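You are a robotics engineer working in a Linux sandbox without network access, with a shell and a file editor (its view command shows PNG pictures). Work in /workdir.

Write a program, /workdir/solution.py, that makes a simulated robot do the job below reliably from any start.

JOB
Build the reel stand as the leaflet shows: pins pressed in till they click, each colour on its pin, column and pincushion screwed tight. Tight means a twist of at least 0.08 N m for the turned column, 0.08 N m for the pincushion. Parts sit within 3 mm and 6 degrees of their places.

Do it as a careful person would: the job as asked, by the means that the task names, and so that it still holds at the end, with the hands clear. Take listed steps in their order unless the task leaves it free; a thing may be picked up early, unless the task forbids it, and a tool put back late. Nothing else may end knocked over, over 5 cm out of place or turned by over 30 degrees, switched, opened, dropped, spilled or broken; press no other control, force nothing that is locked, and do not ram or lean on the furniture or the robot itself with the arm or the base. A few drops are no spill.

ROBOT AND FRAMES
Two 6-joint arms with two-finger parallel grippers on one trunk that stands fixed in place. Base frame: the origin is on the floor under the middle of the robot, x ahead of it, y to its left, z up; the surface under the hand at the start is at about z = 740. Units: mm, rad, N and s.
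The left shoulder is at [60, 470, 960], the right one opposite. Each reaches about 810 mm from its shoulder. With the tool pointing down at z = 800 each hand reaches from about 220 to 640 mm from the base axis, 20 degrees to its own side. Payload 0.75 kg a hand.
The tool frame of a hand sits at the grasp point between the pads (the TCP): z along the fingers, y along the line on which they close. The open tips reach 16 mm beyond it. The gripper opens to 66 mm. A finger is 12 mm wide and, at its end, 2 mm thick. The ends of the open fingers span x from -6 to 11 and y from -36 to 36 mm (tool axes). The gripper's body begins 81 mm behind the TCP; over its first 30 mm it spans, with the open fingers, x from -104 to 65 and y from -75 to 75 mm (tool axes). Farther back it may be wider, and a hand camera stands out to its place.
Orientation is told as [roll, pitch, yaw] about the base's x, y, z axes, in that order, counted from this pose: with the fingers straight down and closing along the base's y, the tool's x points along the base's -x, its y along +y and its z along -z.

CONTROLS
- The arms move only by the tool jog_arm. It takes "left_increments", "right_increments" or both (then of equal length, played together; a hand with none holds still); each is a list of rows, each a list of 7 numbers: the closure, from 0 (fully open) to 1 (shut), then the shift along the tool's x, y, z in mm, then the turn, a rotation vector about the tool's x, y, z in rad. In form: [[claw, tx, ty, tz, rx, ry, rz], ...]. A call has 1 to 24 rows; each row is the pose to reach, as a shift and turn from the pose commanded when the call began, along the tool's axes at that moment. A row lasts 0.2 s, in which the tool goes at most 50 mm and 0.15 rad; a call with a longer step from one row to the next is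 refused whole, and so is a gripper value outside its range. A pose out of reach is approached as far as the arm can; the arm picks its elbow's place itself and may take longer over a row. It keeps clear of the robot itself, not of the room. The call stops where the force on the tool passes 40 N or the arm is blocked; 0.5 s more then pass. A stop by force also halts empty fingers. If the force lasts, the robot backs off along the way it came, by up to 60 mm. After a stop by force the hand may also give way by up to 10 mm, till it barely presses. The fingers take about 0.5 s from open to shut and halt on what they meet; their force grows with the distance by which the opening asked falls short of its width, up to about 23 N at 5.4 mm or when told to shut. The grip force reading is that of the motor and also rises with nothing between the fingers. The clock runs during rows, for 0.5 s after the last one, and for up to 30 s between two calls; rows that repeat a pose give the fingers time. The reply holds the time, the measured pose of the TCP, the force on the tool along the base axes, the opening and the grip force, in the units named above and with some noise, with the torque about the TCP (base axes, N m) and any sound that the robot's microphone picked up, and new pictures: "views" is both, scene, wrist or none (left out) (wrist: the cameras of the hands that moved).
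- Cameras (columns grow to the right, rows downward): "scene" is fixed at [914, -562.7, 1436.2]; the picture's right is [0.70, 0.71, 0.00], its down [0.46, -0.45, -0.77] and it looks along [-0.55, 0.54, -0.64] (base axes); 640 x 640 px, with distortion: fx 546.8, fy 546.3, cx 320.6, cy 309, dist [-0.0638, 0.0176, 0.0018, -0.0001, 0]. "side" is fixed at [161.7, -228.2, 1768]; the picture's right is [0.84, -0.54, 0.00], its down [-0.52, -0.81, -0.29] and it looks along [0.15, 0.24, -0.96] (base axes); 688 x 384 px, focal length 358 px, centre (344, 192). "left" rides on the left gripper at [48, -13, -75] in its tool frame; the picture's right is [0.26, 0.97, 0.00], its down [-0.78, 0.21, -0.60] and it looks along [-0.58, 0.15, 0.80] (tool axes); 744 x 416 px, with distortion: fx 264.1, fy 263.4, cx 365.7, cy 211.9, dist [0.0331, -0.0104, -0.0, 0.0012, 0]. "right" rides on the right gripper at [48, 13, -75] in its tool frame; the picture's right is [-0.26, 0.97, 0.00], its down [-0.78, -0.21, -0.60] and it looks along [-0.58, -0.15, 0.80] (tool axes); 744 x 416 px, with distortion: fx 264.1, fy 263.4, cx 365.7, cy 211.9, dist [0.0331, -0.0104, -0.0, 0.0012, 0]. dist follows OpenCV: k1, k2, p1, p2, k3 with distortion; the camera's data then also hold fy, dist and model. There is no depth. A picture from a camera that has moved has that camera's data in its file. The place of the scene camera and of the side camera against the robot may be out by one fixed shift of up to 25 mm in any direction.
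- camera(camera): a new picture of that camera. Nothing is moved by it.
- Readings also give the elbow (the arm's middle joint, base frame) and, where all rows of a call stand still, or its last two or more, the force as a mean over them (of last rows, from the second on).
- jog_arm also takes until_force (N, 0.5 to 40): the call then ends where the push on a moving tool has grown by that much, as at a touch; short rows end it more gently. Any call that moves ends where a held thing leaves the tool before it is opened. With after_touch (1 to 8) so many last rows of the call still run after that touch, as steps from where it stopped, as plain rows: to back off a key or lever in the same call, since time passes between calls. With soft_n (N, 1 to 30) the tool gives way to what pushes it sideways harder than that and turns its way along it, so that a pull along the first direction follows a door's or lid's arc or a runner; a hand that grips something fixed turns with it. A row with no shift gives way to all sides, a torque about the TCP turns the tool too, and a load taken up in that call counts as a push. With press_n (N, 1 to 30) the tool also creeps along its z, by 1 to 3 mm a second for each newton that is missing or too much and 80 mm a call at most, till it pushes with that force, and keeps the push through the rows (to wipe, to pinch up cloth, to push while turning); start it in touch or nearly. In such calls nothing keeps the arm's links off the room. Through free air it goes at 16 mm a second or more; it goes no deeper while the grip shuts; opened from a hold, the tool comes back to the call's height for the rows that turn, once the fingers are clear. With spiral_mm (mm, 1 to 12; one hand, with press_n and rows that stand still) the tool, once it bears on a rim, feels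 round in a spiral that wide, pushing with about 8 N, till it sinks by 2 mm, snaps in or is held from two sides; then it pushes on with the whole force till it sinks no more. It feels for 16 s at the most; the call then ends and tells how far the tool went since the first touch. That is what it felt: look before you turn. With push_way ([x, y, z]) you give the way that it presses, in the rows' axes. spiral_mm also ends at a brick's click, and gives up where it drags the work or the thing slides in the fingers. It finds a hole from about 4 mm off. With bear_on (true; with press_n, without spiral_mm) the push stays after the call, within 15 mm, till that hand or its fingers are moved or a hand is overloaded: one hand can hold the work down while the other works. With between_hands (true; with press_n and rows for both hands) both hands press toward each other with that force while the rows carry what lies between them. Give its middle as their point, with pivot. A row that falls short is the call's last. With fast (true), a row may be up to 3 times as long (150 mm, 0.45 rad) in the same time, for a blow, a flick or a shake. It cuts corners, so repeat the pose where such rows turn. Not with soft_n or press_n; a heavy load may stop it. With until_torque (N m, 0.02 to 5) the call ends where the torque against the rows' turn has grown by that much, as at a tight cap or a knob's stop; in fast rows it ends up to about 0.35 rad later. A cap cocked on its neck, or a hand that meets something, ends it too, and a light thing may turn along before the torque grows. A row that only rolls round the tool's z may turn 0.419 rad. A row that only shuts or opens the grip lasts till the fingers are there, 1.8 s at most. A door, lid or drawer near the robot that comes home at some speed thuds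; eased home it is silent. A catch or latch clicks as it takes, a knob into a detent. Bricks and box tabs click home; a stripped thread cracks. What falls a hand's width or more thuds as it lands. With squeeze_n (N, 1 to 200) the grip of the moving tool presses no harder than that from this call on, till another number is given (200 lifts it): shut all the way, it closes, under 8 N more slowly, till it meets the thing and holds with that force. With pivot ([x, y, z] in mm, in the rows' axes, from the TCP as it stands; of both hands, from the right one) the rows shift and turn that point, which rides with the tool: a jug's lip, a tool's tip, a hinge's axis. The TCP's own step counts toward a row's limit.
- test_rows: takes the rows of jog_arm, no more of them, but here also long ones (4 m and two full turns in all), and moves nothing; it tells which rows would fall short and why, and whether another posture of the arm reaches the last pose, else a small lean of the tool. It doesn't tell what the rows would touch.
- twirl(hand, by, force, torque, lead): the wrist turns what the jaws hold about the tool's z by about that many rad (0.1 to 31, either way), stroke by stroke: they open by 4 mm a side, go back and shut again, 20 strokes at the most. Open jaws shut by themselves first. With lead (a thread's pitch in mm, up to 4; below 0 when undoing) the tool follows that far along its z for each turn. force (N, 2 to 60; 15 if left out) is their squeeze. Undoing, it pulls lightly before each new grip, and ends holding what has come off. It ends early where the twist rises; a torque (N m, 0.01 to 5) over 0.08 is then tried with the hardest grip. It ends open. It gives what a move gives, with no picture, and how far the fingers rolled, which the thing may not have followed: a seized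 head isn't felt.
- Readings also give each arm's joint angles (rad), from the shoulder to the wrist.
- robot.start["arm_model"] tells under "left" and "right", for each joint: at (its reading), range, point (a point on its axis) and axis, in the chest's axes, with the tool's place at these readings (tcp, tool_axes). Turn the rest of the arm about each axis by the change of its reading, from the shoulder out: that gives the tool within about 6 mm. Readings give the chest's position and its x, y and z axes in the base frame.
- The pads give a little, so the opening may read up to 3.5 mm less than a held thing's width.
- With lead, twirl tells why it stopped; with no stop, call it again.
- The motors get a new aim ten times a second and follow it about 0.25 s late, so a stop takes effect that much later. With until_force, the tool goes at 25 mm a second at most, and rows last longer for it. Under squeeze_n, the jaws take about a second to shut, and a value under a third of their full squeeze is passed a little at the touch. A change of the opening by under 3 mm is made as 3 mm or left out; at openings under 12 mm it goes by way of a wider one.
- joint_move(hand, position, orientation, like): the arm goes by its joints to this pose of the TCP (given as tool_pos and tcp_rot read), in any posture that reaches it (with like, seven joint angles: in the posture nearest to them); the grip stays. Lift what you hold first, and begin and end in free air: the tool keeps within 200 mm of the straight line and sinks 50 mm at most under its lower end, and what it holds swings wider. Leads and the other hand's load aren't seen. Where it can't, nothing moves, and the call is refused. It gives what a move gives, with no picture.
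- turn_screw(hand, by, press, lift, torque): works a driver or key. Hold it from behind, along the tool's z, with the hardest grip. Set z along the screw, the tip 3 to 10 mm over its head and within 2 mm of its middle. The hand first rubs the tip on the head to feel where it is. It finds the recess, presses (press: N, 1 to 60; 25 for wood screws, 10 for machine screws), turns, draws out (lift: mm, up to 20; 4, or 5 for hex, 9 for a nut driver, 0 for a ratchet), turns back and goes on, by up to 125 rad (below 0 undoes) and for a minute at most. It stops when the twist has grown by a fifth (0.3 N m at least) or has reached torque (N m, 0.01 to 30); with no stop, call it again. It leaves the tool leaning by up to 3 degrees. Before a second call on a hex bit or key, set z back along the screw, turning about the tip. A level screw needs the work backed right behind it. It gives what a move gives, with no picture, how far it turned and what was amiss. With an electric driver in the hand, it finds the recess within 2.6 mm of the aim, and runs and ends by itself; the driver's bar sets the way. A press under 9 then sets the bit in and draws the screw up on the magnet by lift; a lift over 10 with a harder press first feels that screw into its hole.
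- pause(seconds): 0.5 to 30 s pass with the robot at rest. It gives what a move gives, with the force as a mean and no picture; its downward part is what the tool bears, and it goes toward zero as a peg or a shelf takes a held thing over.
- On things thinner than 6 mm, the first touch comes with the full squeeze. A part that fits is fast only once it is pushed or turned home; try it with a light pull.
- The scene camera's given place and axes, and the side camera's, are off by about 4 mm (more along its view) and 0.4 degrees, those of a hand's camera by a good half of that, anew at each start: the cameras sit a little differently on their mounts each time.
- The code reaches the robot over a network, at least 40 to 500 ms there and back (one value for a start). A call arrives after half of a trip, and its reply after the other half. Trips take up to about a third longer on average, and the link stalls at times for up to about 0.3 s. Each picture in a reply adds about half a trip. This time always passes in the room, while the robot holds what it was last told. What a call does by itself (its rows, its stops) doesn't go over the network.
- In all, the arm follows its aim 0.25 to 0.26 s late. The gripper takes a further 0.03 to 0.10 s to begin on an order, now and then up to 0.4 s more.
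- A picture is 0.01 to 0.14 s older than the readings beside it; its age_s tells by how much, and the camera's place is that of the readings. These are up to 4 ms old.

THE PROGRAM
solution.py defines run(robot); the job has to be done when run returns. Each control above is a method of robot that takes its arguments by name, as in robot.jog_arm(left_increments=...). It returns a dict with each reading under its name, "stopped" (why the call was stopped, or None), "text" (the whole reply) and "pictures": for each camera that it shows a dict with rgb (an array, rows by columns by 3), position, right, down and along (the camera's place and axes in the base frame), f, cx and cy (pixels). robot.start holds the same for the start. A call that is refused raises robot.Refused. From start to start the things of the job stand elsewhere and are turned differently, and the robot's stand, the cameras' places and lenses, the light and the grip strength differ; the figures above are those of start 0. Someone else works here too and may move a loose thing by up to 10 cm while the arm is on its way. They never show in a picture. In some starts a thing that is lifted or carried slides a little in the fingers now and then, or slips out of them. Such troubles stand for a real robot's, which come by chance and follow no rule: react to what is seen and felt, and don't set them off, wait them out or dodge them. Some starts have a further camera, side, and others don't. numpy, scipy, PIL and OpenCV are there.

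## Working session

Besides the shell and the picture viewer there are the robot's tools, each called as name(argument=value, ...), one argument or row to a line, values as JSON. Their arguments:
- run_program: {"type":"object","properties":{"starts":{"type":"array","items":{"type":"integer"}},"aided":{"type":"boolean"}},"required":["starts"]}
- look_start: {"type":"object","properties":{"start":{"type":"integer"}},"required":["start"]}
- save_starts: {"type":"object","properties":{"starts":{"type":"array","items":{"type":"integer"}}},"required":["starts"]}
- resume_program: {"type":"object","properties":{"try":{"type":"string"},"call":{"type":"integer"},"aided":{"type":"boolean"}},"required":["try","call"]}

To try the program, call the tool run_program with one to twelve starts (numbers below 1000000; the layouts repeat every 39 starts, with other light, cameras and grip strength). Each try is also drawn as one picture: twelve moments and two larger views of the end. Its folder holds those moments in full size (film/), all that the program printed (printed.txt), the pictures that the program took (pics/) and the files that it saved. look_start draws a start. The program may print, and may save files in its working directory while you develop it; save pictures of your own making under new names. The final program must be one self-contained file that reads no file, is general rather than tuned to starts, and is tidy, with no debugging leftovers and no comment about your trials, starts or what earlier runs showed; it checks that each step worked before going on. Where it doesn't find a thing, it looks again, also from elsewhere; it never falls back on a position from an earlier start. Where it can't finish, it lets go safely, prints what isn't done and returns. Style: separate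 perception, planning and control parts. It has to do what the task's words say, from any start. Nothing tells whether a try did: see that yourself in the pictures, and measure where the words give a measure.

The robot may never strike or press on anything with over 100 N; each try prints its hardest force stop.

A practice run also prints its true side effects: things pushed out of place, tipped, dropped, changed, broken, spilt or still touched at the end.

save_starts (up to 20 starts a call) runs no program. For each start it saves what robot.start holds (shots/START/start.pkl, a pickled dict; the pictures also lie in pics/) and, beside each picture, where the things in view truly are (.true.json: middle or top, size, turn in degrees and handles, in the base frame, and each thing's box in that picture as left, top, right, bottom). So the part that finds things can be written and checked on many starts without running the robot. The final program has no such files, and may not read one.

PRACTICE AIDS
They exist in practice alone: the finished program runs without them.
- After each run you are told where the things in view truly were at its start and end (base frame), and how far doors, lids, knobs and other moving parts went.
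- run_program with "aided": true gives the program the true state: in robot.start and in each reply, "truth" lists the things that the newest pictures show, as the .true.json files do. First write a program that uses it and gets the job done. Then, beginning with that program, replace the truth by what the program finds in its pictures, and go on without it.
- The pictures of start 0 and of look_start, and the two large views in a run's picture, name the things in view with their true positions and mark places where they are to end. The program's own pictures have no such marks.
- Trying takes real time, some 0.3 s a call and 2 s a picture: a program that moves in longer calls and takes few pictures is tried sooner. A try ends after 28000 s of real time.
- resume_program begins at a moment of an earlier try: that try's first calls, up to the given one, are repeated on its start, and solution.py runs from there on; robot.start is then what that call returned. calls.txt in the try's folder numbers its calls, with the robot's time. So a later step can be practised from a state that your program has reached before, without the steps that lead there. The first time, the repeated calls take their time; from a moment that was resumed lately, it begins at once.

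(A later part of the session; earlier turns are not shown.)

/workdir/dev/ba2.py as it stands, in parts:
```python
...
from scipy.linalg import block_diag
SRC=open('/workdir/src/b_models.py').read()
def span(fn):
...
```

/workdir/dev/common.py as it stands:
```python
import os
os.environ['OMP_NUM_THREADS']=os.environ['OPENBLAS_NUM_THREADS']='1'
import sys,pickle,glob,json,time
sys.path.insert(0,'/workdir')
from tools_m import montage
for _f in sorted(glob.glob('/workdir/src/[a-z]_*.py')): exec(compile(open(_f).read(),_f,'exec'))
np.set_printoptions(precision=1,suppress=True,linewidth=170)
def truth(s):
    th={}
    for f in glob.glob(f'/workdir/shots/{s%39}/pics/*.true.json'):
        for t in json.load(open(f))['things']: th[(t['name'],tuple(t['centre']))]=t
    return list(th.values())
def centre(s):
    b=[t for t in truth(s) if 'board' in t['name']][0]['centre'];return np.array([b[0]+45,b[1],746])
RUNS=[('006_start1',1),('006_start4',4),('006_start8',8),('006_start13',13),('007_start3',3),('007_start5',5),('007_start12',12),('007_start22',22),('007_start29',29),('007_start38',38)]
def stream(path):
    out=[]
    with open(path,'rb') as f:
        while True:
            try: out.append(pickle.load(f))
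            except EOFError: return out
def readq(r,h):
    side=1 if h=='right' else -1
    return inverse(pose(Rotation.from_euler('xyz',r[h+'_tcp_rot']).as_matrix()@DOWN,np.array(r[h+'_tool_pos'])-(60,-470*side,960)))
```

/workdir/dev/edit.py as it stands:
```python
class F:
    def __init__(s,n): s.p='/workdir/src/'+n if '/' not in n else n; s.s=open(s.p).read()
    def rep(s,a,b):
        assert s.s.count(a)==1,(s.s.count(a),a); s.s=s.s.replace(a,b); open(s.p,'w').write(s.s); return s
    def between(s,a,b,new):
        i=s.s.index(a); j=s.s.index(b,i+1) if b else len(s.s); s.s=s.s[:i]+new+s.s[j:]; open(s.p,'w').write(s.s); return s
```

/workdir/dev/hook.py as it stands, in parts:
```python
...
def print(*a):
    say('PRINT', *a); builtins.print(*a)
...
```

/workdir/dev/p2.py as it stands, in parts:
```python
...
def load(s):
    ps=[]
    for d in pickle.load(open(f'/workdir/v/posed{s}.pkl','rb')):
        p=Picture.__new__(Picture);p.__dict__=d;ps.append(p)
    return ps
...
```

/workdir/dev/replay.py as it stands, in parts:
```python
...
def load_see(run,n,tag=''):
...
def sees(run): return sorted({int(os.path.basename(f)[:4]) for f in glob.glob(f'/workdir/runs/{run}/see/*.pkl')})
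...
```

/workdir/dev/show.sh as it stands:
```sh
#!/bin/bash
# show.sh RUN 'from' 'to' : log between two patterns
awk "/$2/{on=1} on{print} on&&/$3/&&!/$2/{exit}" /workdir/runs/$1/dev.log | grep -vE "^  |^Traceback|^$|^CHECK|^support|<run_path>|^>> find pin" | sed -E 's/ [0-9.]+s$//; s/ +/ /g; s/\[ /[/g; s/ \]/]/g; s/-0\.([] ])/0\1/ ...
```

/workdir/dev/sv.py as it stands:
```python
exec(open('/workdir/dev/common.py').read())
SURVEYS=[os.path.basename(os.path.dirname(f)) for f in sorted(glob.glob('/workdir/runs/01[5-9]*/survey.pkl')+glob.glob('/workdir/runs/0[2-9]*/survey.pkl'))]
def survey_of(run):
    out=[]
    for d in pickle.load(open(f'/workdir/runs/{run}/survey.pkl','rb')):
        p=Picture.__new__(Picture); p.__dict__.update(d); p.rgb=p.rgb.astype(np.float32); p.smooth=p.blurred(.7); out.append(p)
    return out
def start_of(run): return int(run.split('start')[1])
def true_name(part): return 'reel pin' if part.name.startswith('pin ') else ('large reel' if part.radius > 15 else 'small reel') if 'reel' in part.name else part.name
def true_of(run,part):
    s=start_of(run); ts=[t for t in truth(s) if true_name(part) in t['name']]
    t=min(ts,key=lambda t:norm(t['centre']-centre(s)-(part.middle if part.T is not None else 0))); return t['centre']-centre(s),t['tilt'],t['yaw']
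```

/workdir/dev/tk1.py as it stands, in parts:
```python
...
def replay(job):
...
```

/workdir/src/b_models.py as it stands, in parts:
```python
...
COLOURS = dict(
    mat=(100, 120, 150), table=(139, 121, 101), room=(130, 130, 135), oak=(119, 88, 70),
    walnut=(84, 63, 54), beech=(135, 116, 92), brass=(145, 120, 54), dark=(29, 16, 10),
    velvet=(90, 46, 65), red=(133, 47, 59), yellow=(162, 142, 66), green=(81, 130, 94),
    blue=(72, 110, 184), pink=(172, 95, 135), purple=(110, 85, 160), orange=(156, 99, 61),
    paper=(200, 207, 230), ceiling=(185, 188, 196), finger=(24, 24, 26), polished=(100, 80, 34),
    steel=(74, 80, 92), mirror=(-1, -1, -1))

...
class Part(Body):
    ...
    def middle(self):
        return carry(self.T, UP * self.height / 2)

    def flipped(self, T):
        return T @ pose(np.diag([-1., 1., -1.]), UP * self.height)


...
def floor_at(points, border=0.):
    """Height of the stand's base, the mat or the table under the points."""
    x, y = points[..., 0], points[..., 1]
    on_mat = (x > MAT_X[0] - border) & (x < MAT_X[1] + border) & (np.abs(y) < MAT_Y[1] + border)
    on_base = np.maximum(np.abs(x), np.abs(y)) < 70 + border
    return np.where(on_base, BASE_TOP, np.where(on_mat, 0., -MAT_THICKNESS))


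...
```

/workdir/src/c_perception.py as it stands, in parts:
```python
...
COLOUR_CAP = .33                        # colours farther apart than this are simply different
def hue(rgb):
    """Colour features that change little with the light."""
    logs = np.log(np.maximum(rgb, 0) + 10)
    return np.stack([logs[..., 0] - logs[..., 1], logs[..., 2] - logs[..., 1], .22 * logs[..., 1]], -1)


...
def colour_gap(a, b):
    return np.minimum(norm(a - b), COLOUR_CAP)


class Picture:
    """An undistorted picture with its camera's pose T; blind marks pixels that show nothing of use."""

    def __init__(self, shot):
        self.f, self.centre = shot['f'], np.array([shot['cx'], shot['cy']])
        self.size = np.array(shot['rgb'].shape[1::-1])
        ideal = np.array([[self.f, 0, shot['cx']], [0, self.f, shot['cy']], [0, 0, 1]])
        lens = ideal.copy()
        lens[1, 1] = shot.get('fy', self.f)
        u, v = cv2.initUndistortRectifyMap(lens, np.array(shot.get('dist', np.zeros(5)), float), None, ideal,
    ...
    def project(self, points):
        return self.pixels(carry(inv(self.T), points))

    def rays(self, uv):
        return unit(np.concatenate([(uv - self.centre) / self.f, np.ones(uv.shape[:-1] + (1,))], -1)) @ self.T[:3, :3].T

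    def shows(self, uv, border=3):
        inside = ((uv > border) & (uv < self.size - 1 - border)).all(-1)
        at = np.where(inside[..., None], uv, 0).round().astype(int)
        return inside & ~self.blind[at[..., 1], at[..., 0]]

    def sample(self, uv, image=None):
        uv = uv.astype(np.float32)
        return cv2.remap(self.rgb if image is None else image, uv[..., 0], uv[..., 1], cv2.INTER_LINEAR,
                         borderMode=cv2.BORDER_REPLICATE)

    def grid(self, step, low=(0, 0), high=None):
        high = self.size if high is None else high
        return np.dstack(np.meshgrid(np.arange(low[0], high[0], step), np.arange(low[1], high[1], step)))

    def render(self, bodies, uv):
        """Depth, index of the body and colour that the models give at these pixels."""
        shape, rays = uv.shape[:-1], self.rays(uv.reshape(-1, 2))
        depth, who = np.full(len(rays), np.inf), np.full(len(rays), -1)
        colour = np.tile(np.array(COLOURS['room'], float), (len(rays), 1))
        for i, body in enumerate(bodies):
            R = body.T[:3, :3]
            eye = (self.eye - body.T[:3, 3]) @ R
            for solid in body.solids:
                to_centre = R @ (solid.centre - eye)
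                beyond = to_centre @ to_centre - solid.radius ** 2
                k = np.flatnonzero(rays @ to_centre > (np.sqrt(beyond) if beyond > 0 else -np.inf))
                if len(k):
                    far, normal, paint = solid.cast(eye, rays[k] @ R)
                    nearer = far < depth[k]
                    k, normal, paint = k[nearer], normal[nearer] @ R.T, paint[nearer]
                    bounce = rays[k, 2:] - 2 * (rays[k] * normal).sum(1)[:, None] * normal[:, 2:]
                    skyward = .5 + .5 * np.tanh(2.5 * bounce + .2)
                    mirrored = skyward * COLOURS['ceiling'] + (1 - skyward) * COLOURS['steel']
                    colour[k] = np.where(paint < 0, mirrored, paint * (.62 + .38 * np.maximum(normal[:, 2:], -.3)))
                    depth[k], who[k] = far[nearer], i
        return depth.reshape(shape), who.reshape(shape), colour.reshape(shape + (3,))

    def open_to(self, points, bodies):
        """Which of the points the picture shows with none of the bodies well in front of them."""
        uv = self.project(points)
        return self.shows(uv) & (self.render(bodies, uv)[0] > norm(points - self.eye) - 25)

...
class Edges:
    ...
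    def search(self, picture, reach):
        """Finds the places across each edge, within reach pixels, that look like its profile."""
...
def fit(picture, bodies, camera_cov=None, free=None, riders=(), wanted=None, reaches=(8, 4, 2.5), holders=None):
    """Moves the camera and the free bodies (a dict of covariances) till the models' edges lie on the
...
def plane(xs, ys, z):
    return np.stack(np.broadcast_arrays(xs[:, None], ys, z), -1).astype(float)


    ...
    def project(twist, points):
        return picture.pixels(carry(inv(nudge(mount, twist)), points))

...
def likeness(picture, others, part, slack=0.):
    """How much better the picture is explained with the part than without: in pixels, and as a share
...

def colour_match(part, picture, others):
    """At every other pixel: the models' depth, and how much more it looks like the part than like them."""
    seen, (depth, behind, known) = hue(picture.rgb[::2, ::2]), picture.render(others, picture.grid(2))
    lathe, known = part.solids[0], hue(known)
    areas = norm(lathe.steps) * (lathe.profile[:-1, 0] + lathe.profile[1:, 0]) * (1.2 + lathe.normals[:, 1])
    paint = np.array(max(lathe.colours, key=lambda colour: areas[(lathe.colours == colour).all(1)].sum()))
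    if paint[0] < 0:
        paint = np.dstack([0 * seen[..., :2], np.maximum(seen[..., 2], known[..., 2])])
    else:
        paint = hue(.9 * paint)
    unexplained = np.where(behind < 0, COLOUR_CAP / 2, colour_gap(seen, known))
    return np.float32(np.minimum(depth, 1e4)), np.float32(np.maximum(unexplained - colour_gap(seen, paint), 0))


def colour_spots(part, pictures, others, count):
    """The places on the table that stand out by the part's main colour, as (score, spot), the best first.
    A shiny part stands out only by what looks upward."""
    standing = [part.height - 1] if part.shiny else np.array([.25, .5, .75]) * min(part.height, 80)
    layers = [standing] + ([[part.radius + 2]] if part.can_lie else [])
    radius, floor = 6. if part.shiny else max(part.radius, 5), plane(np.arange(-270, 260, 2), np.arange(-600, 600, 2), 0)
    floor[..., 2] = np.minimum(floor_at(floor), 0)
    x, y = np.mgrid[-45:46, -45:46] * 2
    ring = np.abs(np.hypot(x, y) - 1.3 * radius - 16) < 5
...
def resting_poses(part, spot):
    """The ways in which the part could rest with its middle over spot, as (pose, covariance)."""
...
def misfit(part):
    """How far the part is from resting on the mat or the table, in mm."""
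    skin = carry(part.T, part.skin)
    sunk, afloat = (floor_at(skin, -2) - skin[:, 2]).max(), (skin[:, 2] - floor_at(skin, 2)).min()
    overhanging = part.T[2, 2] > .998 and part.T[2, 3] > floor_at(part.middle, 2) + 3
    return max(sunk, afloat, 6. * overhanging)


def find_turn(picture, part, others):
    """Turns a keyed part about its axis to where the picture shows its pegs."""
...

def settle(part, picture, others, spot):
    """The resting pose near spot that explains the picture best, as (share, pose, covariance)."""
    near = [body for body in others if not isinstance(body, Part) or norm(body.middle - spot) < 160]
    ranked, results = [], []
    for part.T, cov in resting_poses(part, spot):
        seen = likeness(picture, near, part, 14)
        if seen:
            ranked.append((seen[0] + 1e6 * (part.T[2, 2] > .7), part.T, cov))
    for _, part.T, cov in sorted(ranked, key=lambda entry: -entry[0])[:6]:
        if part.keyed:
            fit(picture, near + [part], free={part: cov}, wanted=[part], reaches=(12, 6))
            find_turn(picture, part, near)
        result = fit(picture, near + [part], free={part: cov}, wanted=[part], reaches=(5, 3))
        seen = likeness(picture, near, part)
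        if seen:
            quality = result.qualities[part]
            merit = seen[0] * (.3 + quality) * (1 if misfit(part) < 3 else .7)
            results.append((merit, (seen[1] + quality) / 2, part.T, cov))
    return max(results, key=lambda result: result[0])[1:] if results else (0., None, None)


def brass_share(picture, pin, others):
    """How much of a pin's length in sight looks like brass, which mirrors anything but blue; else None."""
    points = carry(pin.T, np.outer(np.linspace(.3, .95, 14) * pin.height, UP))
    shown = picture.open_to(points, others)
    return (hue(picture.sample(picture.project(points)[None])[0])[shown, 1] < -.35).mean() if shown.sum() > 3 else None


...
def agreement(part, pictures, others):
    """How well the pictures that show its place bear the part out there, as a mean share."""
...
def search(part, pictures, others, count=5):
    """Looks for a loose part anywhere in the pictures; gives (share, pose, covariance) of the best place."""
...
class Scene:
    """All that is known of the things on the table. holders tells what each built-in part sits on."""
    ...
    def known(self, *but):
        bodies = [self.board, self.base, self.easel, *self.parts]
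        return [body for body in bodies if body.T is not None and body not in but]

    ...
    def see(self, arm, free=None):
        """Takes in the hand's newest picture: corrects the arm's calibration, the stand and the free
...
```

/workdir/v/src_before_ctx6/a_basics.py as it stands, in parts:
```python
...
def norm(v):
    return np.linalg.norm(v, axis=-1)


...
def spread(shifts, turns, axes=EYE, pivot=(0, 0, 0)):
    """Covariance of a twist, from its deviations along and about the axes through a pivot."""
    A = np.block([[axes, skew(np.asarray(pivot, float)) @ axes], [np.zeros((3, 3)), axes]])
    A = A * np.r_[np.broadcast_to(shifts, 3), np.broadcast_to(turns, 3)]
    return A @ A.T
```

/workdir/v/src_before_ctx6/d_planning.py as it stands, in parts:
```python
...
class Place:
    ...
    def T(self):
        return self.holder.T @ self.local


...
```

```bash
cd /workdir && cat > dev/sv5.py <<'E'
exec(open('/workdir/dev/sv.py').read())
rows=[]
for run in ['016_start4','017_start23','017_start59','016_start64','017_start47']:
    P=survey_of(run); sc=Scene(); found=pickle.load(open(f'/workdir/v/found_{run}.pkl','rb')); sc.easel.T=found['easel']
    for part in sc.parts: part.T=found.get(part.name)
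    part=sc.thimble; part.T=None; c=true_of(run,part)[0]; row=[]
    for p in sorted([p for p in P if p.shows(p.project(c),8)],key=lambda p:-p.f/norm(p.eye-c))[:5]:
        depth,m=colour_match(part,p,sc.known()); pts=plane(np.arange(-40,40,.5)+c[0],np.arange(-40,40,.5)+c[1],21); uv=p.project(pts)
        im=np.clip(p.sample(uv)*1.1,0,255).astype(np.uint8)[...,::-1].copy(); g=np.clip(p.sample(uv/2,m)/COLOUR_CAP*255,0,255).astype(np.uint8)
        cv2.circle(im,(80,80),10,(0,255,0)); row+= [im,np.dstack([g]*3)]
        print(run,hue(p.sample(uv)[76:84,76:84].mean((0,1)))*100,hue(np.median(p.sample(uv),(0,1)))*100)
    while len(row)<10: row.append(row[0]*0)
    rows.append(np.hstack(row))
cv2.imwrite('v/a.png',np.vstack(rows))
E
python dev/sv5.py
```

```text
016_start4 [ -3.4   6.8 108.4] [-16.1  19.  102.2]
016_start4 [-13.8   9.  111.6] [-27.3  23.4 109.6]
016_start4 [ -5.9   8.9 110.1] [-18.1  22.1 107.4]
016_start4 [ -5.1   8.4 109.9] [-17.6  22.4 107.9]
016_start4 [ -6.3  11.9 113.2] [-18.1  21.9 108.3]
017_start23 [ -9.2   8.  112.1] [-22.3  21.7 110. ]
017_start23 [ -5.9   9.1 109.4] [-17.7  21.5 107.6]
017_start23 [ -9.4   8.7 119.4] [-17.9  20.3 107.2]
017_start23 [ -5.7   8.7 109.6] [-17.8  21.5 108.1]
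017_start59 [ -4.8  10.1 110.6] [-16.9  22.5 104.8]
017_start59 [ -3.8   9.1 110. ] [-15.6  21.  106.4]
017_start59 [ -5.9   7.  109.3] [-14.2  16.9  97.7]
017_start59 [ -6.7   8.  112.6] [-17.7  19.7 107.5]
016_start64 [ -6.4   8.1 113.9] [-18.1  21.2 107.8]
016_start64 [ -7.4   8.5 115.1] [-17.7  19.7 107.1]
016_start64 [ -3.9   8.2 109.3] [-17.4  20.9 106. ]
017_start47 [ -6.    7.5 110.6] [-18.8  20.2 105.8]
017_start47 [ -6.8   6.7 118.7] [-19.   21.3 108.5]
017_start47 [ -4.1   6.8 112. ] [-17.5  21.2 109.3]
```

View /workdir/v/a.png

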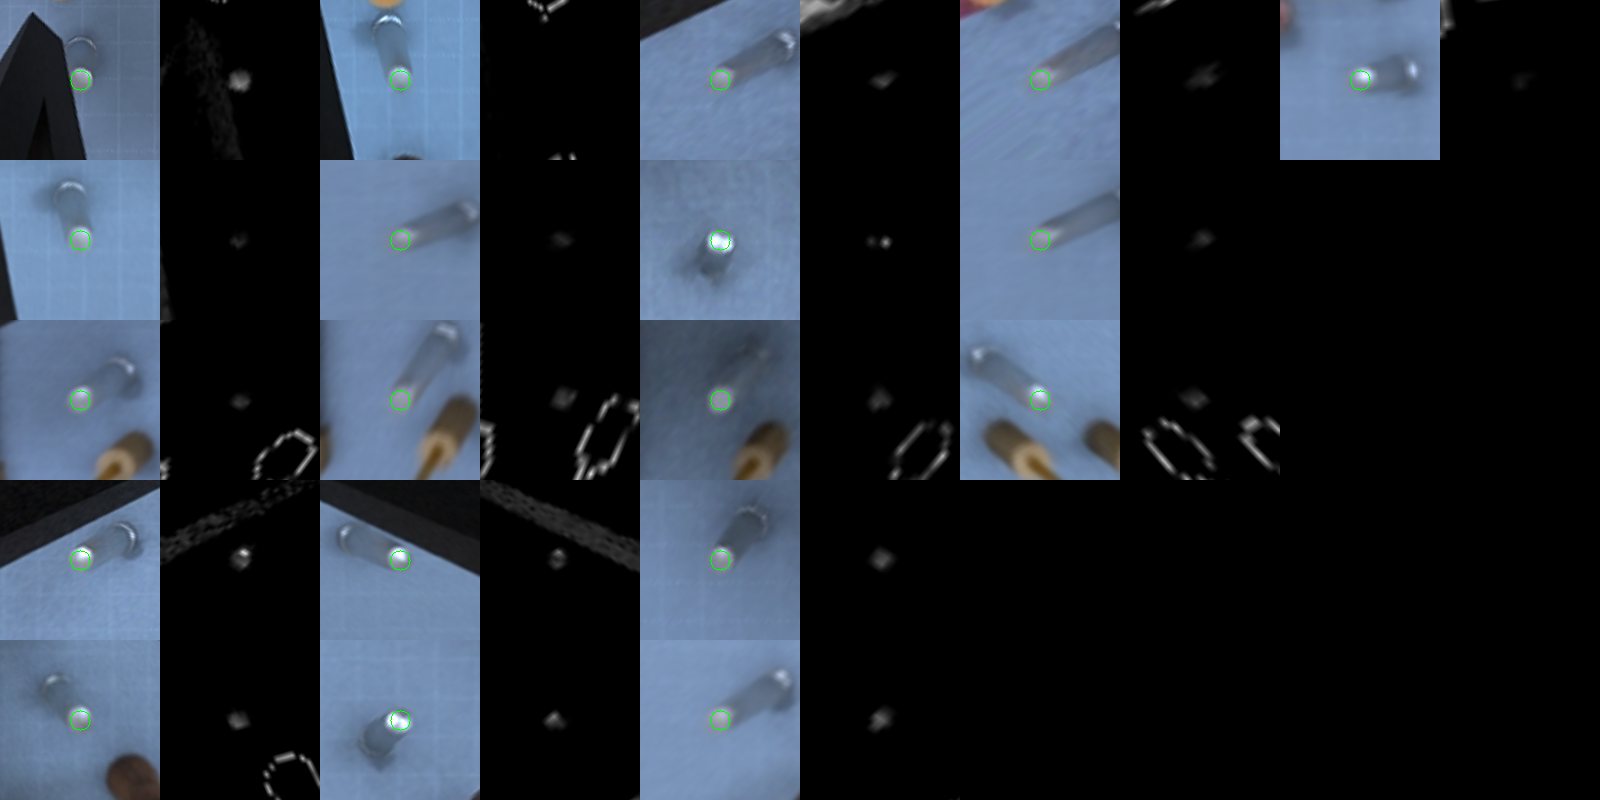

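```bash
cd /workdir && python - <<'E'
exec(open('dev/edit.py').read())
f=F('c_perception.py')
f.between('def colour_match(','def colour_spots','''def colour_match(part, picture, others):
    """At every other pixel: the models' depth, and how much more it looks like the part than like them."""
    seen, (depth, behind, known) = hue(picture.rgb[::2, ::2]), picture.render(others, picture.grid(2))
    lathe, known = part.solids[0], np.float32(hue(known))
    areas = norm(lathe.steps) * (lathe.profile[:-1, 0] + lathe.profile[1:, 0]) * (1.2 + lathe.normals[:, 1])
    paint = hue(.9 * np.array(max(lathe.colours, key=lambda colour: areas[(lathe.colours == colour).all(1)].sum())))
    unexplained = np.where(behind < 0, COLOUR_CAP / 2, colour_gap(seen, known))
    if part.shiny:
        paint = hue(np.array(COLOURS['ceiling'])) * (1, 1, 0) + np.maximum(seen, known) * (0, 0, 1)
        unexplained *= 2 * (norm(cv2.morphologyEx(known, cv2.MORPH_GRADIENT, np.ones((3, 3)))) < .1) * (behind == 0)
    match = np.clip(unexplained - (1 + part.shiny) * colour_gap(seen, paint), 0, COLOUR_CAP)
    return np.float32(np.minimum(depth, 1e4)), np.float32(match)


''')
F('b_models.py').rep("ceiling=(185, 188, 196)","ceiling=(176, 188, 204)")
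E
time python dev/sv4.py thim
```

```text
15/0 thim .61/.15 cpu2
16/21 thim .73/.15 cpu2
16/39 thim .56/.15 cpu2
16/4 thim .43/.13 cpu2
16/64 thim .64/.20 cpu2
16/8 thim .59/.10 cpu2
17/2 thim .61/.13 cpu2
17/23 thim .50/.12 cpu2
17/42 thim .66/.14 cpu2
17/47 thim .61/.10 cpu2
17/51 thim .72/.14 cpu2
17/56 thim .62/.21 cpu2
17/59 thim .57/.23 cpu2
17/65 thim .64/.10 cpu2
real	0m14.113s
user	0m25.943s
sys	0m1.597s
```

```bash
cd /workdir && python - <<'E'
exec(open('dev/edit.py').read())
f=F('c_perception.py')
f.between('def search(part','def track_load','''def search(part, pictures, others, count=3):
    """Looks for a loose part anywhere in the pictures; gives (share, pose, covariance) of the best place."""
    best = (0., None, None)
    for score, spot in colour_spots(part, pictures, others, count):
        around = spot + np.array([(a, b, c) for a in (-1, 1) for b in (-1, 1) for c in (0, 1)]) * part.radius
        clearest = max(pictures, key=lambda p: p.open_to(around, others).mean() ** 3 * p.f / norm(spot - p.eye))
        share, part.T, cov = settle(part, clearest, others, spot)
        if part.T is not None:
            share = (share + agreement(part, pictures, others) + 2 * score) / 4
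            best = max(best, (share, part.T, cov), key=lambda result: result[0])
        if best[0] > .36:
            break
    return best


''')
E
time python dev/sv2.py _start0 start21 6_start4 6_start64 6_start8 _start2 start23 start42 7_start47 7_start51 start56 7_start59 start65
```

```text
15/0 uppe .49 dy-0 | pinc .47 | colu .44 | red  .50 | yell .34 | gree .60 | blue .46 | pink .42 | purp .46 | oran .56 | thim .36 cpu24
16/21 uppe .61 dy-0 | pinc .47 | colu .47 | red  .54 | yell .44 | gree .59 | blue .50 | pink .50 | purp .47 | oran .59 | thim .45 cpu23
16/4 uppe .32 dy-156 | pinc .40 | colu .46 | red  .51 | yell .54 | gree .56 | blue .43 | pink .50 | purp .46 | oran .57 | thim .15 BAD[-211 -379    3] e291 t89/0 cpu25
16/64 uppe .67 dy-1 | pinc .49 | colu .51 | red  .47 | yell .60 | gree .64 | blue .47 | pink .52 | purp .48 | oran .59 | thim .47 cpu25
16/8 uppe .44 dy-0 | pinc .47 | colu .45 | red  .49 | yell .57 | gree .59 | blue .37 | pink .49 | purp .43 | oran .59 | thim .36 cpu25
17/2 uppe .53 dy-0 | pinc .41 | colu .48 | red  .46 | yell .57 | gree .57 | blue .46 | pink .50 | purp .47 | oran .49 | thim .45 cpu24
17/23 uppe .39 dy-1 | pinc .54 | colu .48 | red  .55 | yell .59 | gree .38 | blue .47 | pink .49 | purp .54 | oran .55 | thim .14 BAD[ -54 -161    9] e13 t90/0 cpu24
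17/42 uppe .59 dy-0 | pinc .44 | colu .44 | red  .52 | yell .55 | gree .51 | blue .48 | pink .50 | purp .47 | oran .61 | thim .41 cpu24
17/47 uppe .53 dy-0 | pinc .48 | colu .45 | red  .49 | yell .55 | gree .60 | blue .47 | pink .50 | purp .44 | oran .66 | thim .36 cpu24
17/51 uppe .42 dy-1 | pinc .53 | colu .47 | red  .52 | yell .58 | gree .61 | blue .46 | pink .51 | purp .48 | oran .51 | thim .34 BAD[-168  155    9] e7 t89/0 cpu23
17/56 uppe .65 dy0 | pinc .40 | colu .44 | red  .51 | yell .58 | gree .57 | blue .52 | pink .50 | purp .51 | oran .47 | thim .50 cpu23
17/59 uppe .56 dy1 | pinc .50 | colu .53 | red  .51 | yell .61 | gree .57 | blue .43 | pink .54 | purp .48 | oran .56 | thim .35 cpu23
17/65 uppe .63 dy0 | pinc .47 | colu .43 | red  .52 | yell .57 | gree .57 | blue .47 | pink .61 | purp .43 | oran .60 | thim .60 BAD[-195  -57    5] e6 t0/0 cpu23
real	2m47.837s
user	5m2.830s
sys	0m7.814s
```

```bash
cd /workdir && cat dev/v2.py; for r in 017_start47 017_start65 017_start56; do dev/show.sh $r '= thimble' '= pincush' | grep -E "see|settle|>> plan " | head -9 | cut -c1-190; echo; done
```

```text
exec(open('/workdir/dev/replay.py').read())
# v2.py RUN:CALL:part:half[:dz] ... -> picture | overlay | rendering
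rows=[]
for a in sys.argv[1:]:
    f=a.split(':'); run,n,name,half=f[0],int(f[1]),f[2].replace('_',' '),int(f[3])
    sc,arm,free=load_see(run,n); p,r=sc.see(arm,free); part=sc.by[name]
    at=part.middle if len(f)<5 else carry(part.T,UP*float(f[4]))
    u,v=p.project(at).astype(int); u=int(np.clip(u,half,744-half)); v=int(np.clip(v,half,416-half)); b=(u-half,v-half,u+half,v+half); z=int(np.ceil(210/half))
    rows.append(np.hstack([cv2.resize(i,(420,420),interpolation=cv2.INTER_AREA) for i in (overlay(p,sc.known(),z,b,1.6,False),overlay(p,sc.known(),z,b,1.6),rendered(p,sc.known(),z,b,1.6))]))
cv2.imwrite('v/a.png',np.vstack(rows))
>> plan thimble cost 3.5 right pitch 30 to [26.17 26.28 97.39]
#188 see r q0.89 n239 tool[0.6 -0.4 -0.1] base[-0.6 0.7]
settle thimble 0.39
#188 see r q0.82 n295 tool[0 -0.1 0] base[-0.7 0.8] | thimble q0.56 n56 d[0 -0.1 0] [0 0 0] z0.1 err[-0.4 -0.8 0.1] tilt 0/0 yaw 0/20
#189 see r q0.73 n303 tool[-0.2 -0.3 -0.1] base[-0.9 1.1] | thimble q0.32 n76 d[0.6 0 0.4] [-0.1 0.1 -0.1] z0.4 err[0.3 -0.9 0.4] tilt 0/0 yaw -0/20
#190 see r q0.74 n304 tool[0 0.2 0.2] base[-0.9 1.2] | thimble q0.36 n75 d[0.1 -0.2 0.1] [-0.1 0.1 -0.2] z0.5 err[0.4 -1. 0.5] tilt 0/0 yaw -0/20
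#191 see r q0.77 n305 tool[0.2 0.1 -0.2] base[-0.8 1.4] | thimble q0.48 n78 d[-0.1 -0.3 0.1] [-0.1 0.3 -1.8] z0.7 err[0.4 -1.3 0.7] tilt 1/0 yaw -2/20
#192 see r q0.74 n214 tool[-0.1 -0.1 0.4] base[-0.5 1.4] | thimble q0.51 n64 d[0 0 -1.5] [-0.2 2.9 0.1] z2.4 err[-0.4 -2.5 1.4] tilt 3/0 yaw 110/20
#194 see r q0.69 n207 tool[-0.1 0.4 -0.3] base[-0.3 0.9] | thimble q0.26 n57 d[-0.1 0 0] [-0.1 0.2 0.1] z43.3 err[-0.1 -1.6 1.3] tilt 4/0 yaw 110/20

>> plan thimble cost 3.0 right pitch 25 to [21.88 29.42 97.22]
#168 see r q0.87 n257 tool[-0.3 0.1 -0.4] base[0 -0.2]
settle thimble 0.34
#168 see r q0.80 n314 tool[0 0 0] base[0 -0.2] | thimble q0.48 n58 d[0.1 0 0] [0 0 0] z0.0 err[0.1 -0.5 0] tilt 0/0 yaw -0/-171
#169 see r q0.69 n186 tool[-0.1 -0.3 0.3] base[-0.2 0.2] | thimble q0.55 n77 d[0.1 0 0] [0 0.1 -0.2] z-0.0 err[0.1 -0.5 0] tilt 0/0 yaw -0/-171
#170 see r q0.67 n184 tool[0 -0.1 0.1] base[-0.1 0.5] | thimble q0.50 n79 d[0 -0.1 0] [0 0.1 -0.3] z-0.0 err[0.2 -0.6 0] tilt 0/0 yaw -1/-171
#171 see r q0.64 n186 tool[-0.1 -0.1 0.1] base[0 0.7] | thimble q0.45 n78 d[-0.1 0 -0.1] [-0.1 0.2 -0.1] z-0.1 err[0.1 -0.5 -0.1] tilt 1/0 yaw -1/-171
#172 see r q0.72 n190 tool[-0.1 0.1 -0.1] base[0.1 0.8] | thimble q0.50 n60 d[-0.6 0.1 -3.] [-0.4 3.1 0.2] z2.7 err[0.2 -2.1 0.7] tilt 3/1 yaw -82/-171
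#174 see r q0.75 n262 tool[0.4 0.4 -0.1] base[0 0.2] | thimble q0.32 n59 d[0.1 0 -0.1] [-0.2 0.7 0.1] z44.6 err[-0.2 -1.2 0.6] tilt 3/1 yaw -82/-171

>> plan thimble cost 8.7 right pitch -34 to [-20 -150 0]
#259 see r q0.69 n217 tool[0.9 0.3 0.1] base[0 -0.9]
settle thimble 0.58
#259 see r q0.65 n281 tool[0 0.3 -0.6] base[0.9 -1.2] | thimble q0.57 n65 d[-0.1 -0.3 1.5] [0 -0.3 0.2] z6.3 err[-0.8 0.5 3.7] tilt 88/90 yaw 2/-90
PRINT thimble: the thimble lies otherwise than it seemed
>> plan thimble cost 9.2 right pitch 2 to [-27.78 -192.22 9.]
#264 see r q1.00 n91 tool[0.5 -0.7 1.3] base[0.9 -1.2]
settle thimble 0.42
#264 see r q0.81 n132 tool[0.1 -0.1 -0.3] base[0.9 -1.2] | thimble q0.42 n43 d[-0.6 -0.3 1.8] [0.1 5.3 -13.3] z5.3 err[-5.5 1.7 2.7] tilt 88/90 yaw -172/-90
```

```bash
cd /workdir && python dev/v2.py 017_start47:188:thimble:50 017_start65:170:thimble:70 017_start56:259:thimble:50 017_start56:264:thimble:50
```

```text
(no output)
```

View /workdir/v/a.png

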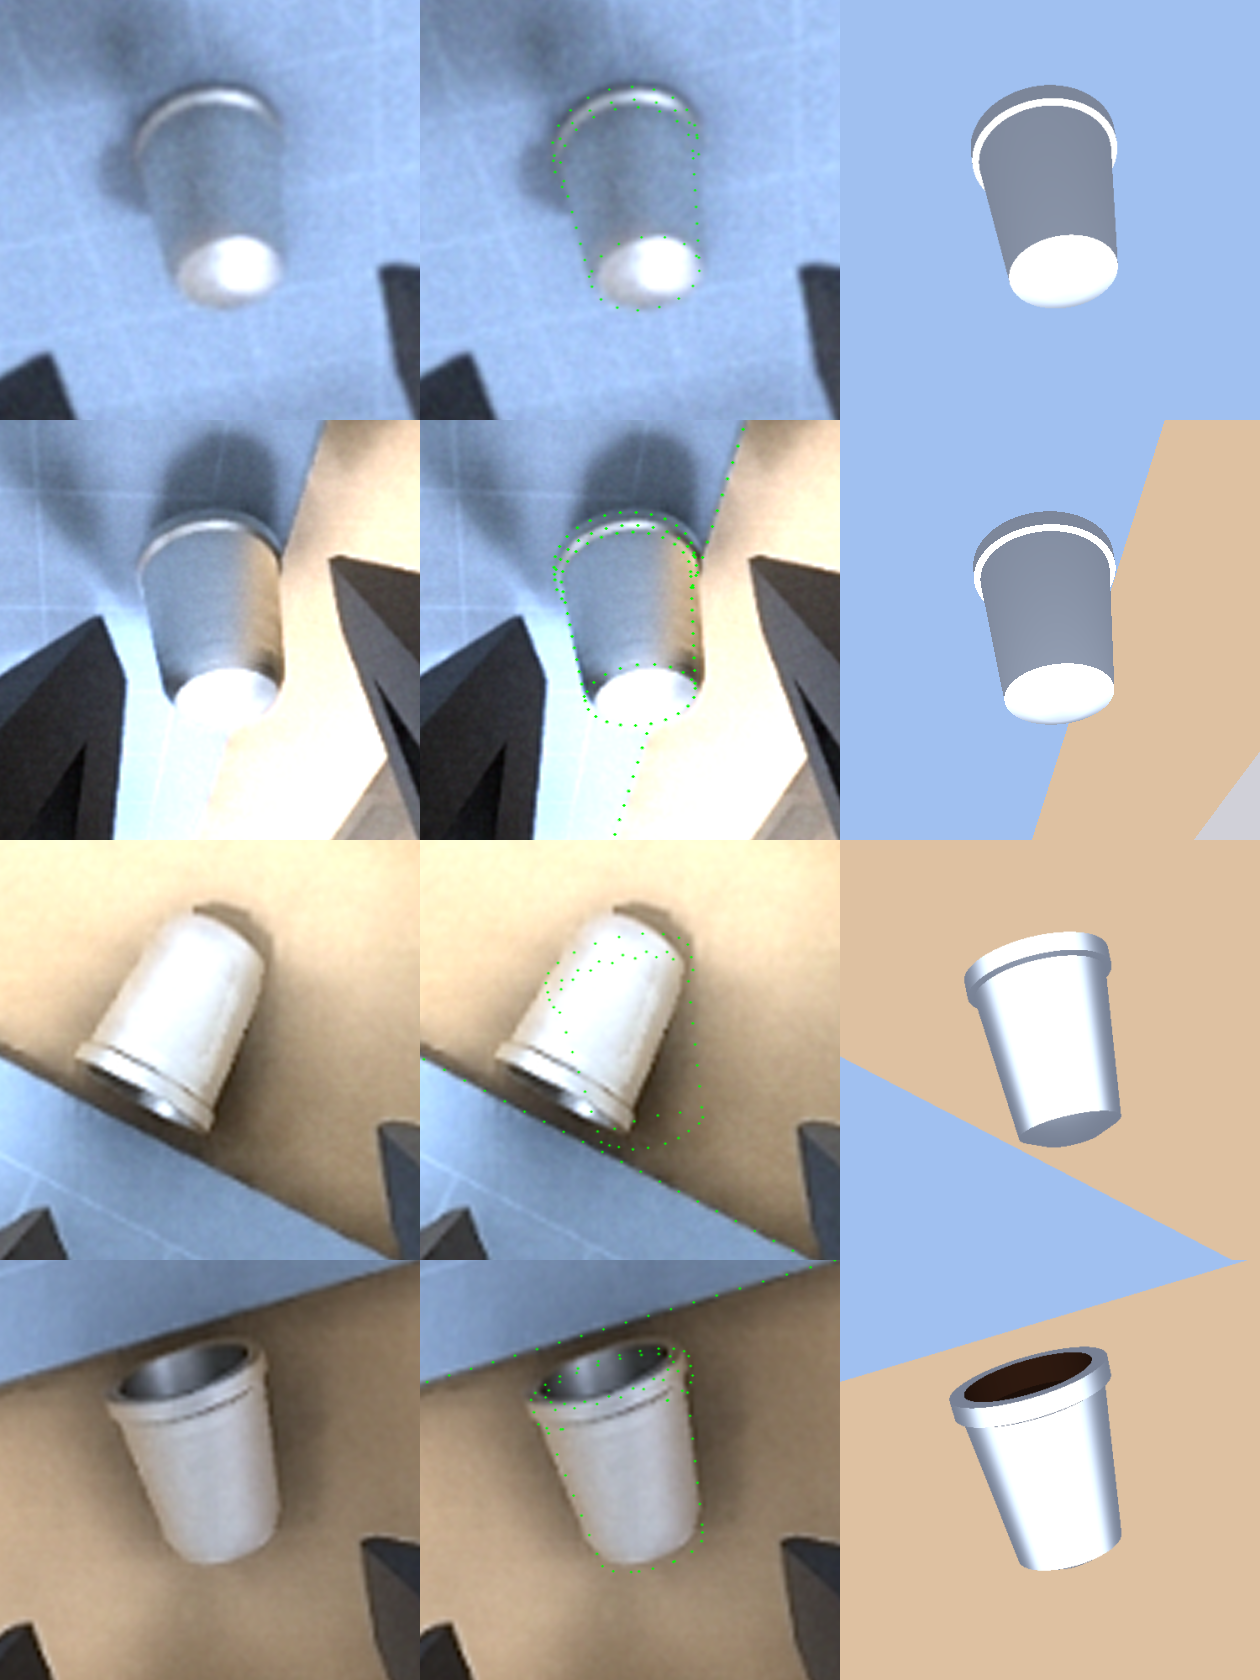

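```bash
cd /workdir && python - <<'E'
exec(open('dev/edit.py').read())
f=F('c_perception.py')
f.between("                    bounce = rays[k, 2:]","                    depth[k], who[k]","""                    colour[k] = paint * (.62 + .38 * np.maximum(normal[:, 2:], -.3))
                    if (paint < 0).any():
                        colour[k] = np.where(paint < 0, mirrored(rays[k], normal, body.T[:3, 3]), colour[k])
""")
f.rep('''class Picture:
''','''def mirrored(rays, normals, place):
    """The colours of dull steel at this place: it shows the ceiling or the ground, and is tinted by the ground."""
    level = floor_at(place)
    ground = np.array(COLOURS['oak' if level > 0 else 'table' if level < 0 else 'mat'])
    skyward = .5 + .5 * np.tanh(2.5 * (rays[:, 2:] - 2 * (rays * normals).sum(1)[:, None] * normals[:, 2:]) + .2)
    return skyward * (105 + .5 * ground) + (1 - skyward) * (18 + .62 * ground)


class Picture:
''')
f.rep("paint = hue(np.array(COLOURS['ceiling'])) * (1, 1, 0) + np.maximum(seen, known) * (0, 0, 1)","paint = known * (.35, .35, 0) + np.maximum(seen, known) * (0, 0, 1)")
F('b_models.py').rep("ceiling=(176, 188, 204), ","").rep("    steel=(74, 80, 92), mirror","    mirror")
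E
cat > dev/th1.py <<'E'
exec(open('/workdir/dev/replay.py').read()); exec(open('/workdir/dev/sv.py').read())
def tell(run,part,T):
    part.T=T
    if T is None: return 'NONE'
    c,tilt,yaw=true_of(run,part); o=f"e{(part.middle-c).round().astype(int)} t{np.degrees(np.arccos(T[2,2])):.0f}"
    if abs(T[2,2])<.5: o+=f" a{np.degrees(np.arctan2(T[1,2],T[0,2])):.0f}"
    return o
def near(job):
    run,n=job; sc,a,free=load_see(run,n); part=sc.thimble; c=true_of(run,part)[0]; part.T=None; p,r=sc.see(a)
    t0=time.process_time(); s,T,_=settle(part,p,sc.known(part),(c+(3,-3,0))*(1,1,0)); return f'{run} {n} {s:.2f} {tell(run,part,T)} {time.process_time()-t0:.1f}s'
def far(run):
    P=survey_of(run); sc=Scene(); found=pickle.load(open(f'/workdir/v/found_{run}.pkl','rb')); sc.easel.T=found['easel']
    for part in sc.parts: part.T=found.get(part.name)
    part=sc.thimble; part.T=None; s,T,_=search(part,P,sc.known(part)); return f'{run} {s:.2f} {tell(run,part,T)}'
if __name__=='__main__':
    from multiprocessing import Pool
    jobs=[('017_start47',n) for n in (188,189,191)]+[('017_start65',n) for n in (168,169,171)]+[('017_start56',n) for n in sees('017_start56') if 255<n<272]
    with Pool(2) as P:
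        for r in P.imap(near,jobs): print(r)
        for r in P.imap(far,[r for r in SURVEYS if r not in('015_start4','015_start51','015_start64','016_start47','016_start59')]): print(r)
E
python dev/th1.py; python dev/v2.py 017_start47:188:thimble:50 017_start56:264:thimble:50
```

```text
017_start47 188 0.52 e[-1 -1  0] t0 0.5s
017_start47 189 0.29 e[ 0 -3  0] t0 0.5s
017_start47 191 0.41 e[ 0 -1  0] t0 0.5s
017_start65 168 0.38 e[ 0 -1  0] t0 0.5s
017_start65 169 0.46 e[ 0 -1  0] t0 0.5s
017_start65 171 0.44 e[ 1 -1  0] t0 0.5s
017_start56 257 0.45 e[-5  4 -1] t90 a157 0.3s
017_start56 259 0.61 e[-1  1  2] t88 a-1 0.5s
017_start56 264 0.46 e[-1 -1  1] t90 a-3 0.6s
017_start56 268 0.56 e[-5 -1  1] t80 a-174 0.6s
015_start0 0.47 e[0 0 0] t0
016_start21 0.56 e[-1  0  0] t0
016_start39 0.44 e[0 0 0] t0
016_start4 0.23 e[ 0 -1  0] t0
016_start64 0.59 e[0 0 0] t0
016_start8 0.47 e[0 0 0] t0
017_start2 0.50 e[-2  1  0] t0
017_start23 0.35 e[0 0 0] t0
017_start42 0.50 e[0 0 0] t0
017_start47 0.47 e[0 0 0] t0
017_start51 0.49 e[-1  0  0] t0
017_start56 0.49 e[-3  0  0] t89 a-166
017_start59 0.45 e[ 0 -1  0] t0
017_start65 0.48 e[-2 -1 -2] t85 a-94
```

```bash
cd /workdir && python - <<'E'
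exec(open('dev/edit.py').read())
f=F('c_perception.py')
f.between('def settle(','def brass_share','''def settle(part, picture, others, spot, witnesses=()):
    """The resting pose near spot that explains the picture best, and further pictures too, as
    (share, pose, covariance)."""
    near = [body for body in others if not isinstance(body, Part) or norm(body.middle - spot) < 160]

    def refined(T, cov):
        part.T = T
        if part.keyed:
            fit(picture, near + [part], free={part: cov}, wanted=[part], reaches=(12, 6))
            find_turn(picture, part, near)
        quality = fit(picture, near + [part], free={part: cov}, wanted=[part], reaches=(6, 4, 2.5)).qualities[part]
        T, seen = part.T, likeness(picture, near, part) or (0, 0)
        votes = [fit(other, near + [part], free={part: spread(2, .03)}, wanted=[part], reaches=(3,)).qualities[part]
                 for other in witnesses if setattr(part, 'T', T) is None]
        part.T = T
        merit = max(seen[0], 0) ** .5 * (.1 + (quality + .5 * sum(votes)) / (1 + .5 * len(votes)))
        if DEBUG: print(f'   px{seen[0]:.0f} sh{seen[1]:.2f} q{quality:.2f} {np.round(votes,2).tolist()} mis{misfit(part):.1f} m{merit:.2f}', part.middle.round(), f"t{np.degrees(np.arccos(T[2,2])):.0f} a{np.degrees(np.arctan2(T[1,2],T[0,2])):.0f}")
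        return merit * (1 if misfit(part) < 3 else .8), (seen[1] + quality) / 2, T, cov

    ranked = []
    for part.T, cov in resting_poses(part, spot):
        seen = likeness(picture, near, part, 14)
        if seen:
            ranked.append((seen[0] + 1e6 * (part.T[2, 2] > .7), part.T, cov))
    results = [refined(T, cov) for _, T, cov in sorted(ranked, key=lambda entry: -entry[0])[:7]]
    if part.shiny:
        results += [refined(part.flipped(T), cov) for _, _, T, cov in results if T[2, 2] < .7]
    return max(results, key=lambda result: result[0])[1:] if results else (0., None, None)


DEBUG = False


''')
f.rep('''        clearest = max(pictures, key=lambda p: p.open_to(around, others).mean() ** 3 * p.f / norm(spot - p.eye))
        share, part.T, cov = settle(part, clearest, others, spot)
''','''        clarity = {p: p.open_to(around, others).mean() ** 3 * p.f / norm(spot - p.eye) for p in pictures}
        clearest, *witnesses = sorted(pictures, key=clarity.get, reverse=True)[:3]
        share, part.T, cov = settle(part, clearest, others, spot, [p for p in witnesses if clarity[p] > .3])
''')
E
cat > dev/th2.py <<'E'
exec(open('/workdir/dev/th1.py').read().split("if __name__")[0]); DEBUG=True
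for n in (257,264,268): print(near(('017_start56',n)))
for r in ('017_start56','017_start65'): print(far(r))
E
python dev/th2.py
```

```text
   px52 sh0.43 q0.16 [] mis0.2 m1.85 [ 125. -154.    7.] t23 a-7
   px48 sh0.46 q0.26 [] mis0.0 m2.48 [ 129. -154.    5.] t0 a100
   px47 sh0.43 q0.22 [] mis6.0 m2.19 [ 124. -152.   11.] t0 a112
   px54 sh0.45 q0.39 [] mis0.2 m3.62 [ 125. -154.    3.] t92 a157
   px58 sh0.49 q0.24 [] mis1.5 m2.61 [ 126. -157.    3.] t82 a-173
   px59 sh0.48 q0.27 [] mis0.6 m2.87 [ 128. -158.    3.] t87 a-157
   px60 sh0.32 q0.66 [] mis0.0 m5.90 [ 128. -158.    3.] t94 a-2
   px33 sh0.18 q0.36 [] mis0.0 m2.65 [ 125. -154.    6.] t78 a-20
   px36 sh0.21 q0.69 [] mis2.5 m4.75 [ 127. -156.    0.] t107 a9
   px38 sh0.23 q0.68 [] mis3.6 m4.82 [ 129. -157.   -1.] t104 a11
   px58 sh0.50 q0.27 [] mis0.0 m2.81 [ 125. -155.    5.] t80 a179
017_start56 257 0.49 e[-2  0  0] t94 a-2 0.4s
   px352 sh0.72 q0.25 [] mis0.5 m6.64 [ 128. -157.    8.] t26 a-4
   px281 sh0.57 q0.19 [] mis6.0 m4.91 [ 125. -157.   11.] t0 a-170
   px258 sh0.57 q0.19 [] mis0.0 m4.62 [ 126. -156.    5.] t0 a-133
   px389 sh0.73 q0.35 [] mis2.3 m8.83 [ 126. -159.    3.] t77 a178
   px373 sh0.65 q0.29 [] mis0.0 m7.47 [ 125. -156.    5.] t87 a163
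   px325 sh0.47 q0.43 [] mis0.4 m9.61 [ 129. -159.    3.] t90 a-3
   px348 sh0.62 q0.21 [] mis0.0 m5.73 [ 125. -160.    3.] t90 a-156
   px215 sh0.27 q0.45 [] mis0.0 m8.12 [ 127. -160.    3.] t103 a-5
   px163 sh0.21 q0.20 [] mis0.0 m3.80 [ 127. -154.    3.] t97 a-10
   px386 sh0.67 q0.26 [] mis3.0 m7.09 [ 126. -158.    8.] t81 a-180
   px264 sh0.41 q0.26 [] mis0.0 m5.83 [ 126. -158.    3.] t89 a23
017_start56 264 0.45 e[-1 -1  0] t90 a-3 0.8s
   px295 sh0.68 q0.30 [] mis0.5 m6.85 [ 127. -156.    8.] t24 a6
   px224 sh0.49 q0.23 [] mis6.0 m4.91 [ 125. -154.   11.] t0 a29
   px201 sh0.49 q0.19 [] mis0.0 m4.10 [ 127. -157.    5.] t0 a5
   px328 sh0.71 q0.55 [] mis1.8 m11.74 [ 126. -158.    4.] t76 a178
   px291 sh0.58 q0.34 [] mis0.0 m7.51 [ 125. -155.    4.] t92 a161
   px300 sh0.64 q0.39 [] mis1.5 m8.42 [ 127. -160.    2.] t87 a-170
   px284 sh0.44 q0.55 [] mis0.0 m10.92 [ 129. -159.    3.] t89 a-3
   px208 sh0.27 q0.59 [] mis0.0 m9.97 [ 126. -159.    6.] t97 a-7
   px42 sh0.06 q0.18 [] mis0.0 m1.84 [ 126. -153.    5.] t85 a-19
   px287 sh0.44 q0.54 [] mis0.3 m10.81 [ 129. -159.    3.] t89 a-3
   px296 sh0.62 q0.38 [] mis0.7 m8.29 [ 127. -160.    3.] t88 a-170
017_start56 268 0.63 e[-4  0  1] t76 a178 0.8s
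   px29 sh0.27 q0.25 [0.15, 0.28] mis0.4 m1.79 [ 123. -162.    7.] t24 a10
   px23 sh0.31 q0.32 [0.31, 0.29] mis0.0 m1.97 [ 127. -156.    5.] t0 a-97
   px5 sh0.05 q0.21 [0.26, 0.09] mis6.0 m0.62 [ 119. -158.   11.] t0 a-78
   px34 sh0.35 q0.13 [0.21, 0.08] mis1.2 m1.37 [ 123. -157.    2.] t87 a149
   px39 sh0.41 q0.10 [0.51, 0.26] mis1.1 m2.13 [ 129. -158.    3.] t85 a141
   px40 sh0.46 q0.24 [0.24, 0.24] mis0.2 m2.16 [ 127. -158.    3.] t89 a-165
   px42 sh0.48 q0.24 [0.28, 0.23] mis0.4 m2.24 [ 128. -161.    3.] t86 a-143
   px30 sh0.22 q0.72 [0.59, 0.71] mis2.2 m4.32 [ 131. -159.   -1.] t101 a-9
   px22 sh0.17 q0.63 [0.38, 0.49] mis5.6 m2.98 [ 132. -159.   -3.] t107 a-16
   px36 sh0.25 q0.79 [0.6, 0.71] mis0.0 m4.90 [ 128. -158.    3.] t95 a2
   px-9 sh-0.06 q0.47 [0.36, 0.08] mis0.0 m0.00 [ 127. -161.    4.] t92 a40
017_start56 0.48 e[-2  0  0] t95 a2
   px97 sh0.53 q0.60 [0.62, 0.4] mis6.0 m6.46 [-198.  -57.    5.] t0 a31
   px92 sh0.41 q0.39 [0.47, 0.31] mis0.0 m4.72 [-198.  -59.   11.] t0 a154
   px82 sh0.38 q0.28 [0.41, 0.45] mis5.5 m4.11 [-197.  -60.    8.] t21 a152
   px76 sh0.25 q0.30 [0.54, 0.34] mis0.5 m4.10 [-198.  -64.    9.] t88 a-95
   px78 sh0.23 q0.26 [0.46, 0.33] mis0.6 m3.76 [-200.  -60.    9.] t95 a-138
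   px91 sh0.31 q0.49 [0.57, 0.3] mis1.2 m5.37 [-198.  -60.    9.] t84 a-96
   px67 sh0.21 q0.26 [0.34, 0.31] mis1.3 m3.22 [-199.  -57.    9.] t99 a-161
   px4 sh0.01 q0.22 [0.28, 0.34] mis0.1 m0.69 [-198.  -61.    9.] t91 a97
   px-92 sh-0.17 q0.17 [0.33, 0.12] mis0.0 m0.00 [-198.  -58.    9.] t85 a44
   px4 sh0.01 q0.32 [0.27, 0.25] mis1.3 m0.77 [-198.  -59.   10.] t93 a95
   px-52 sh-0.11 q0.28 [0.16, 0.21] mis0.6 m0.00 [-198.  -56.    7.] t84 a22
017_start65 0.48 e[-3 -1 -2] t84 a-96
```

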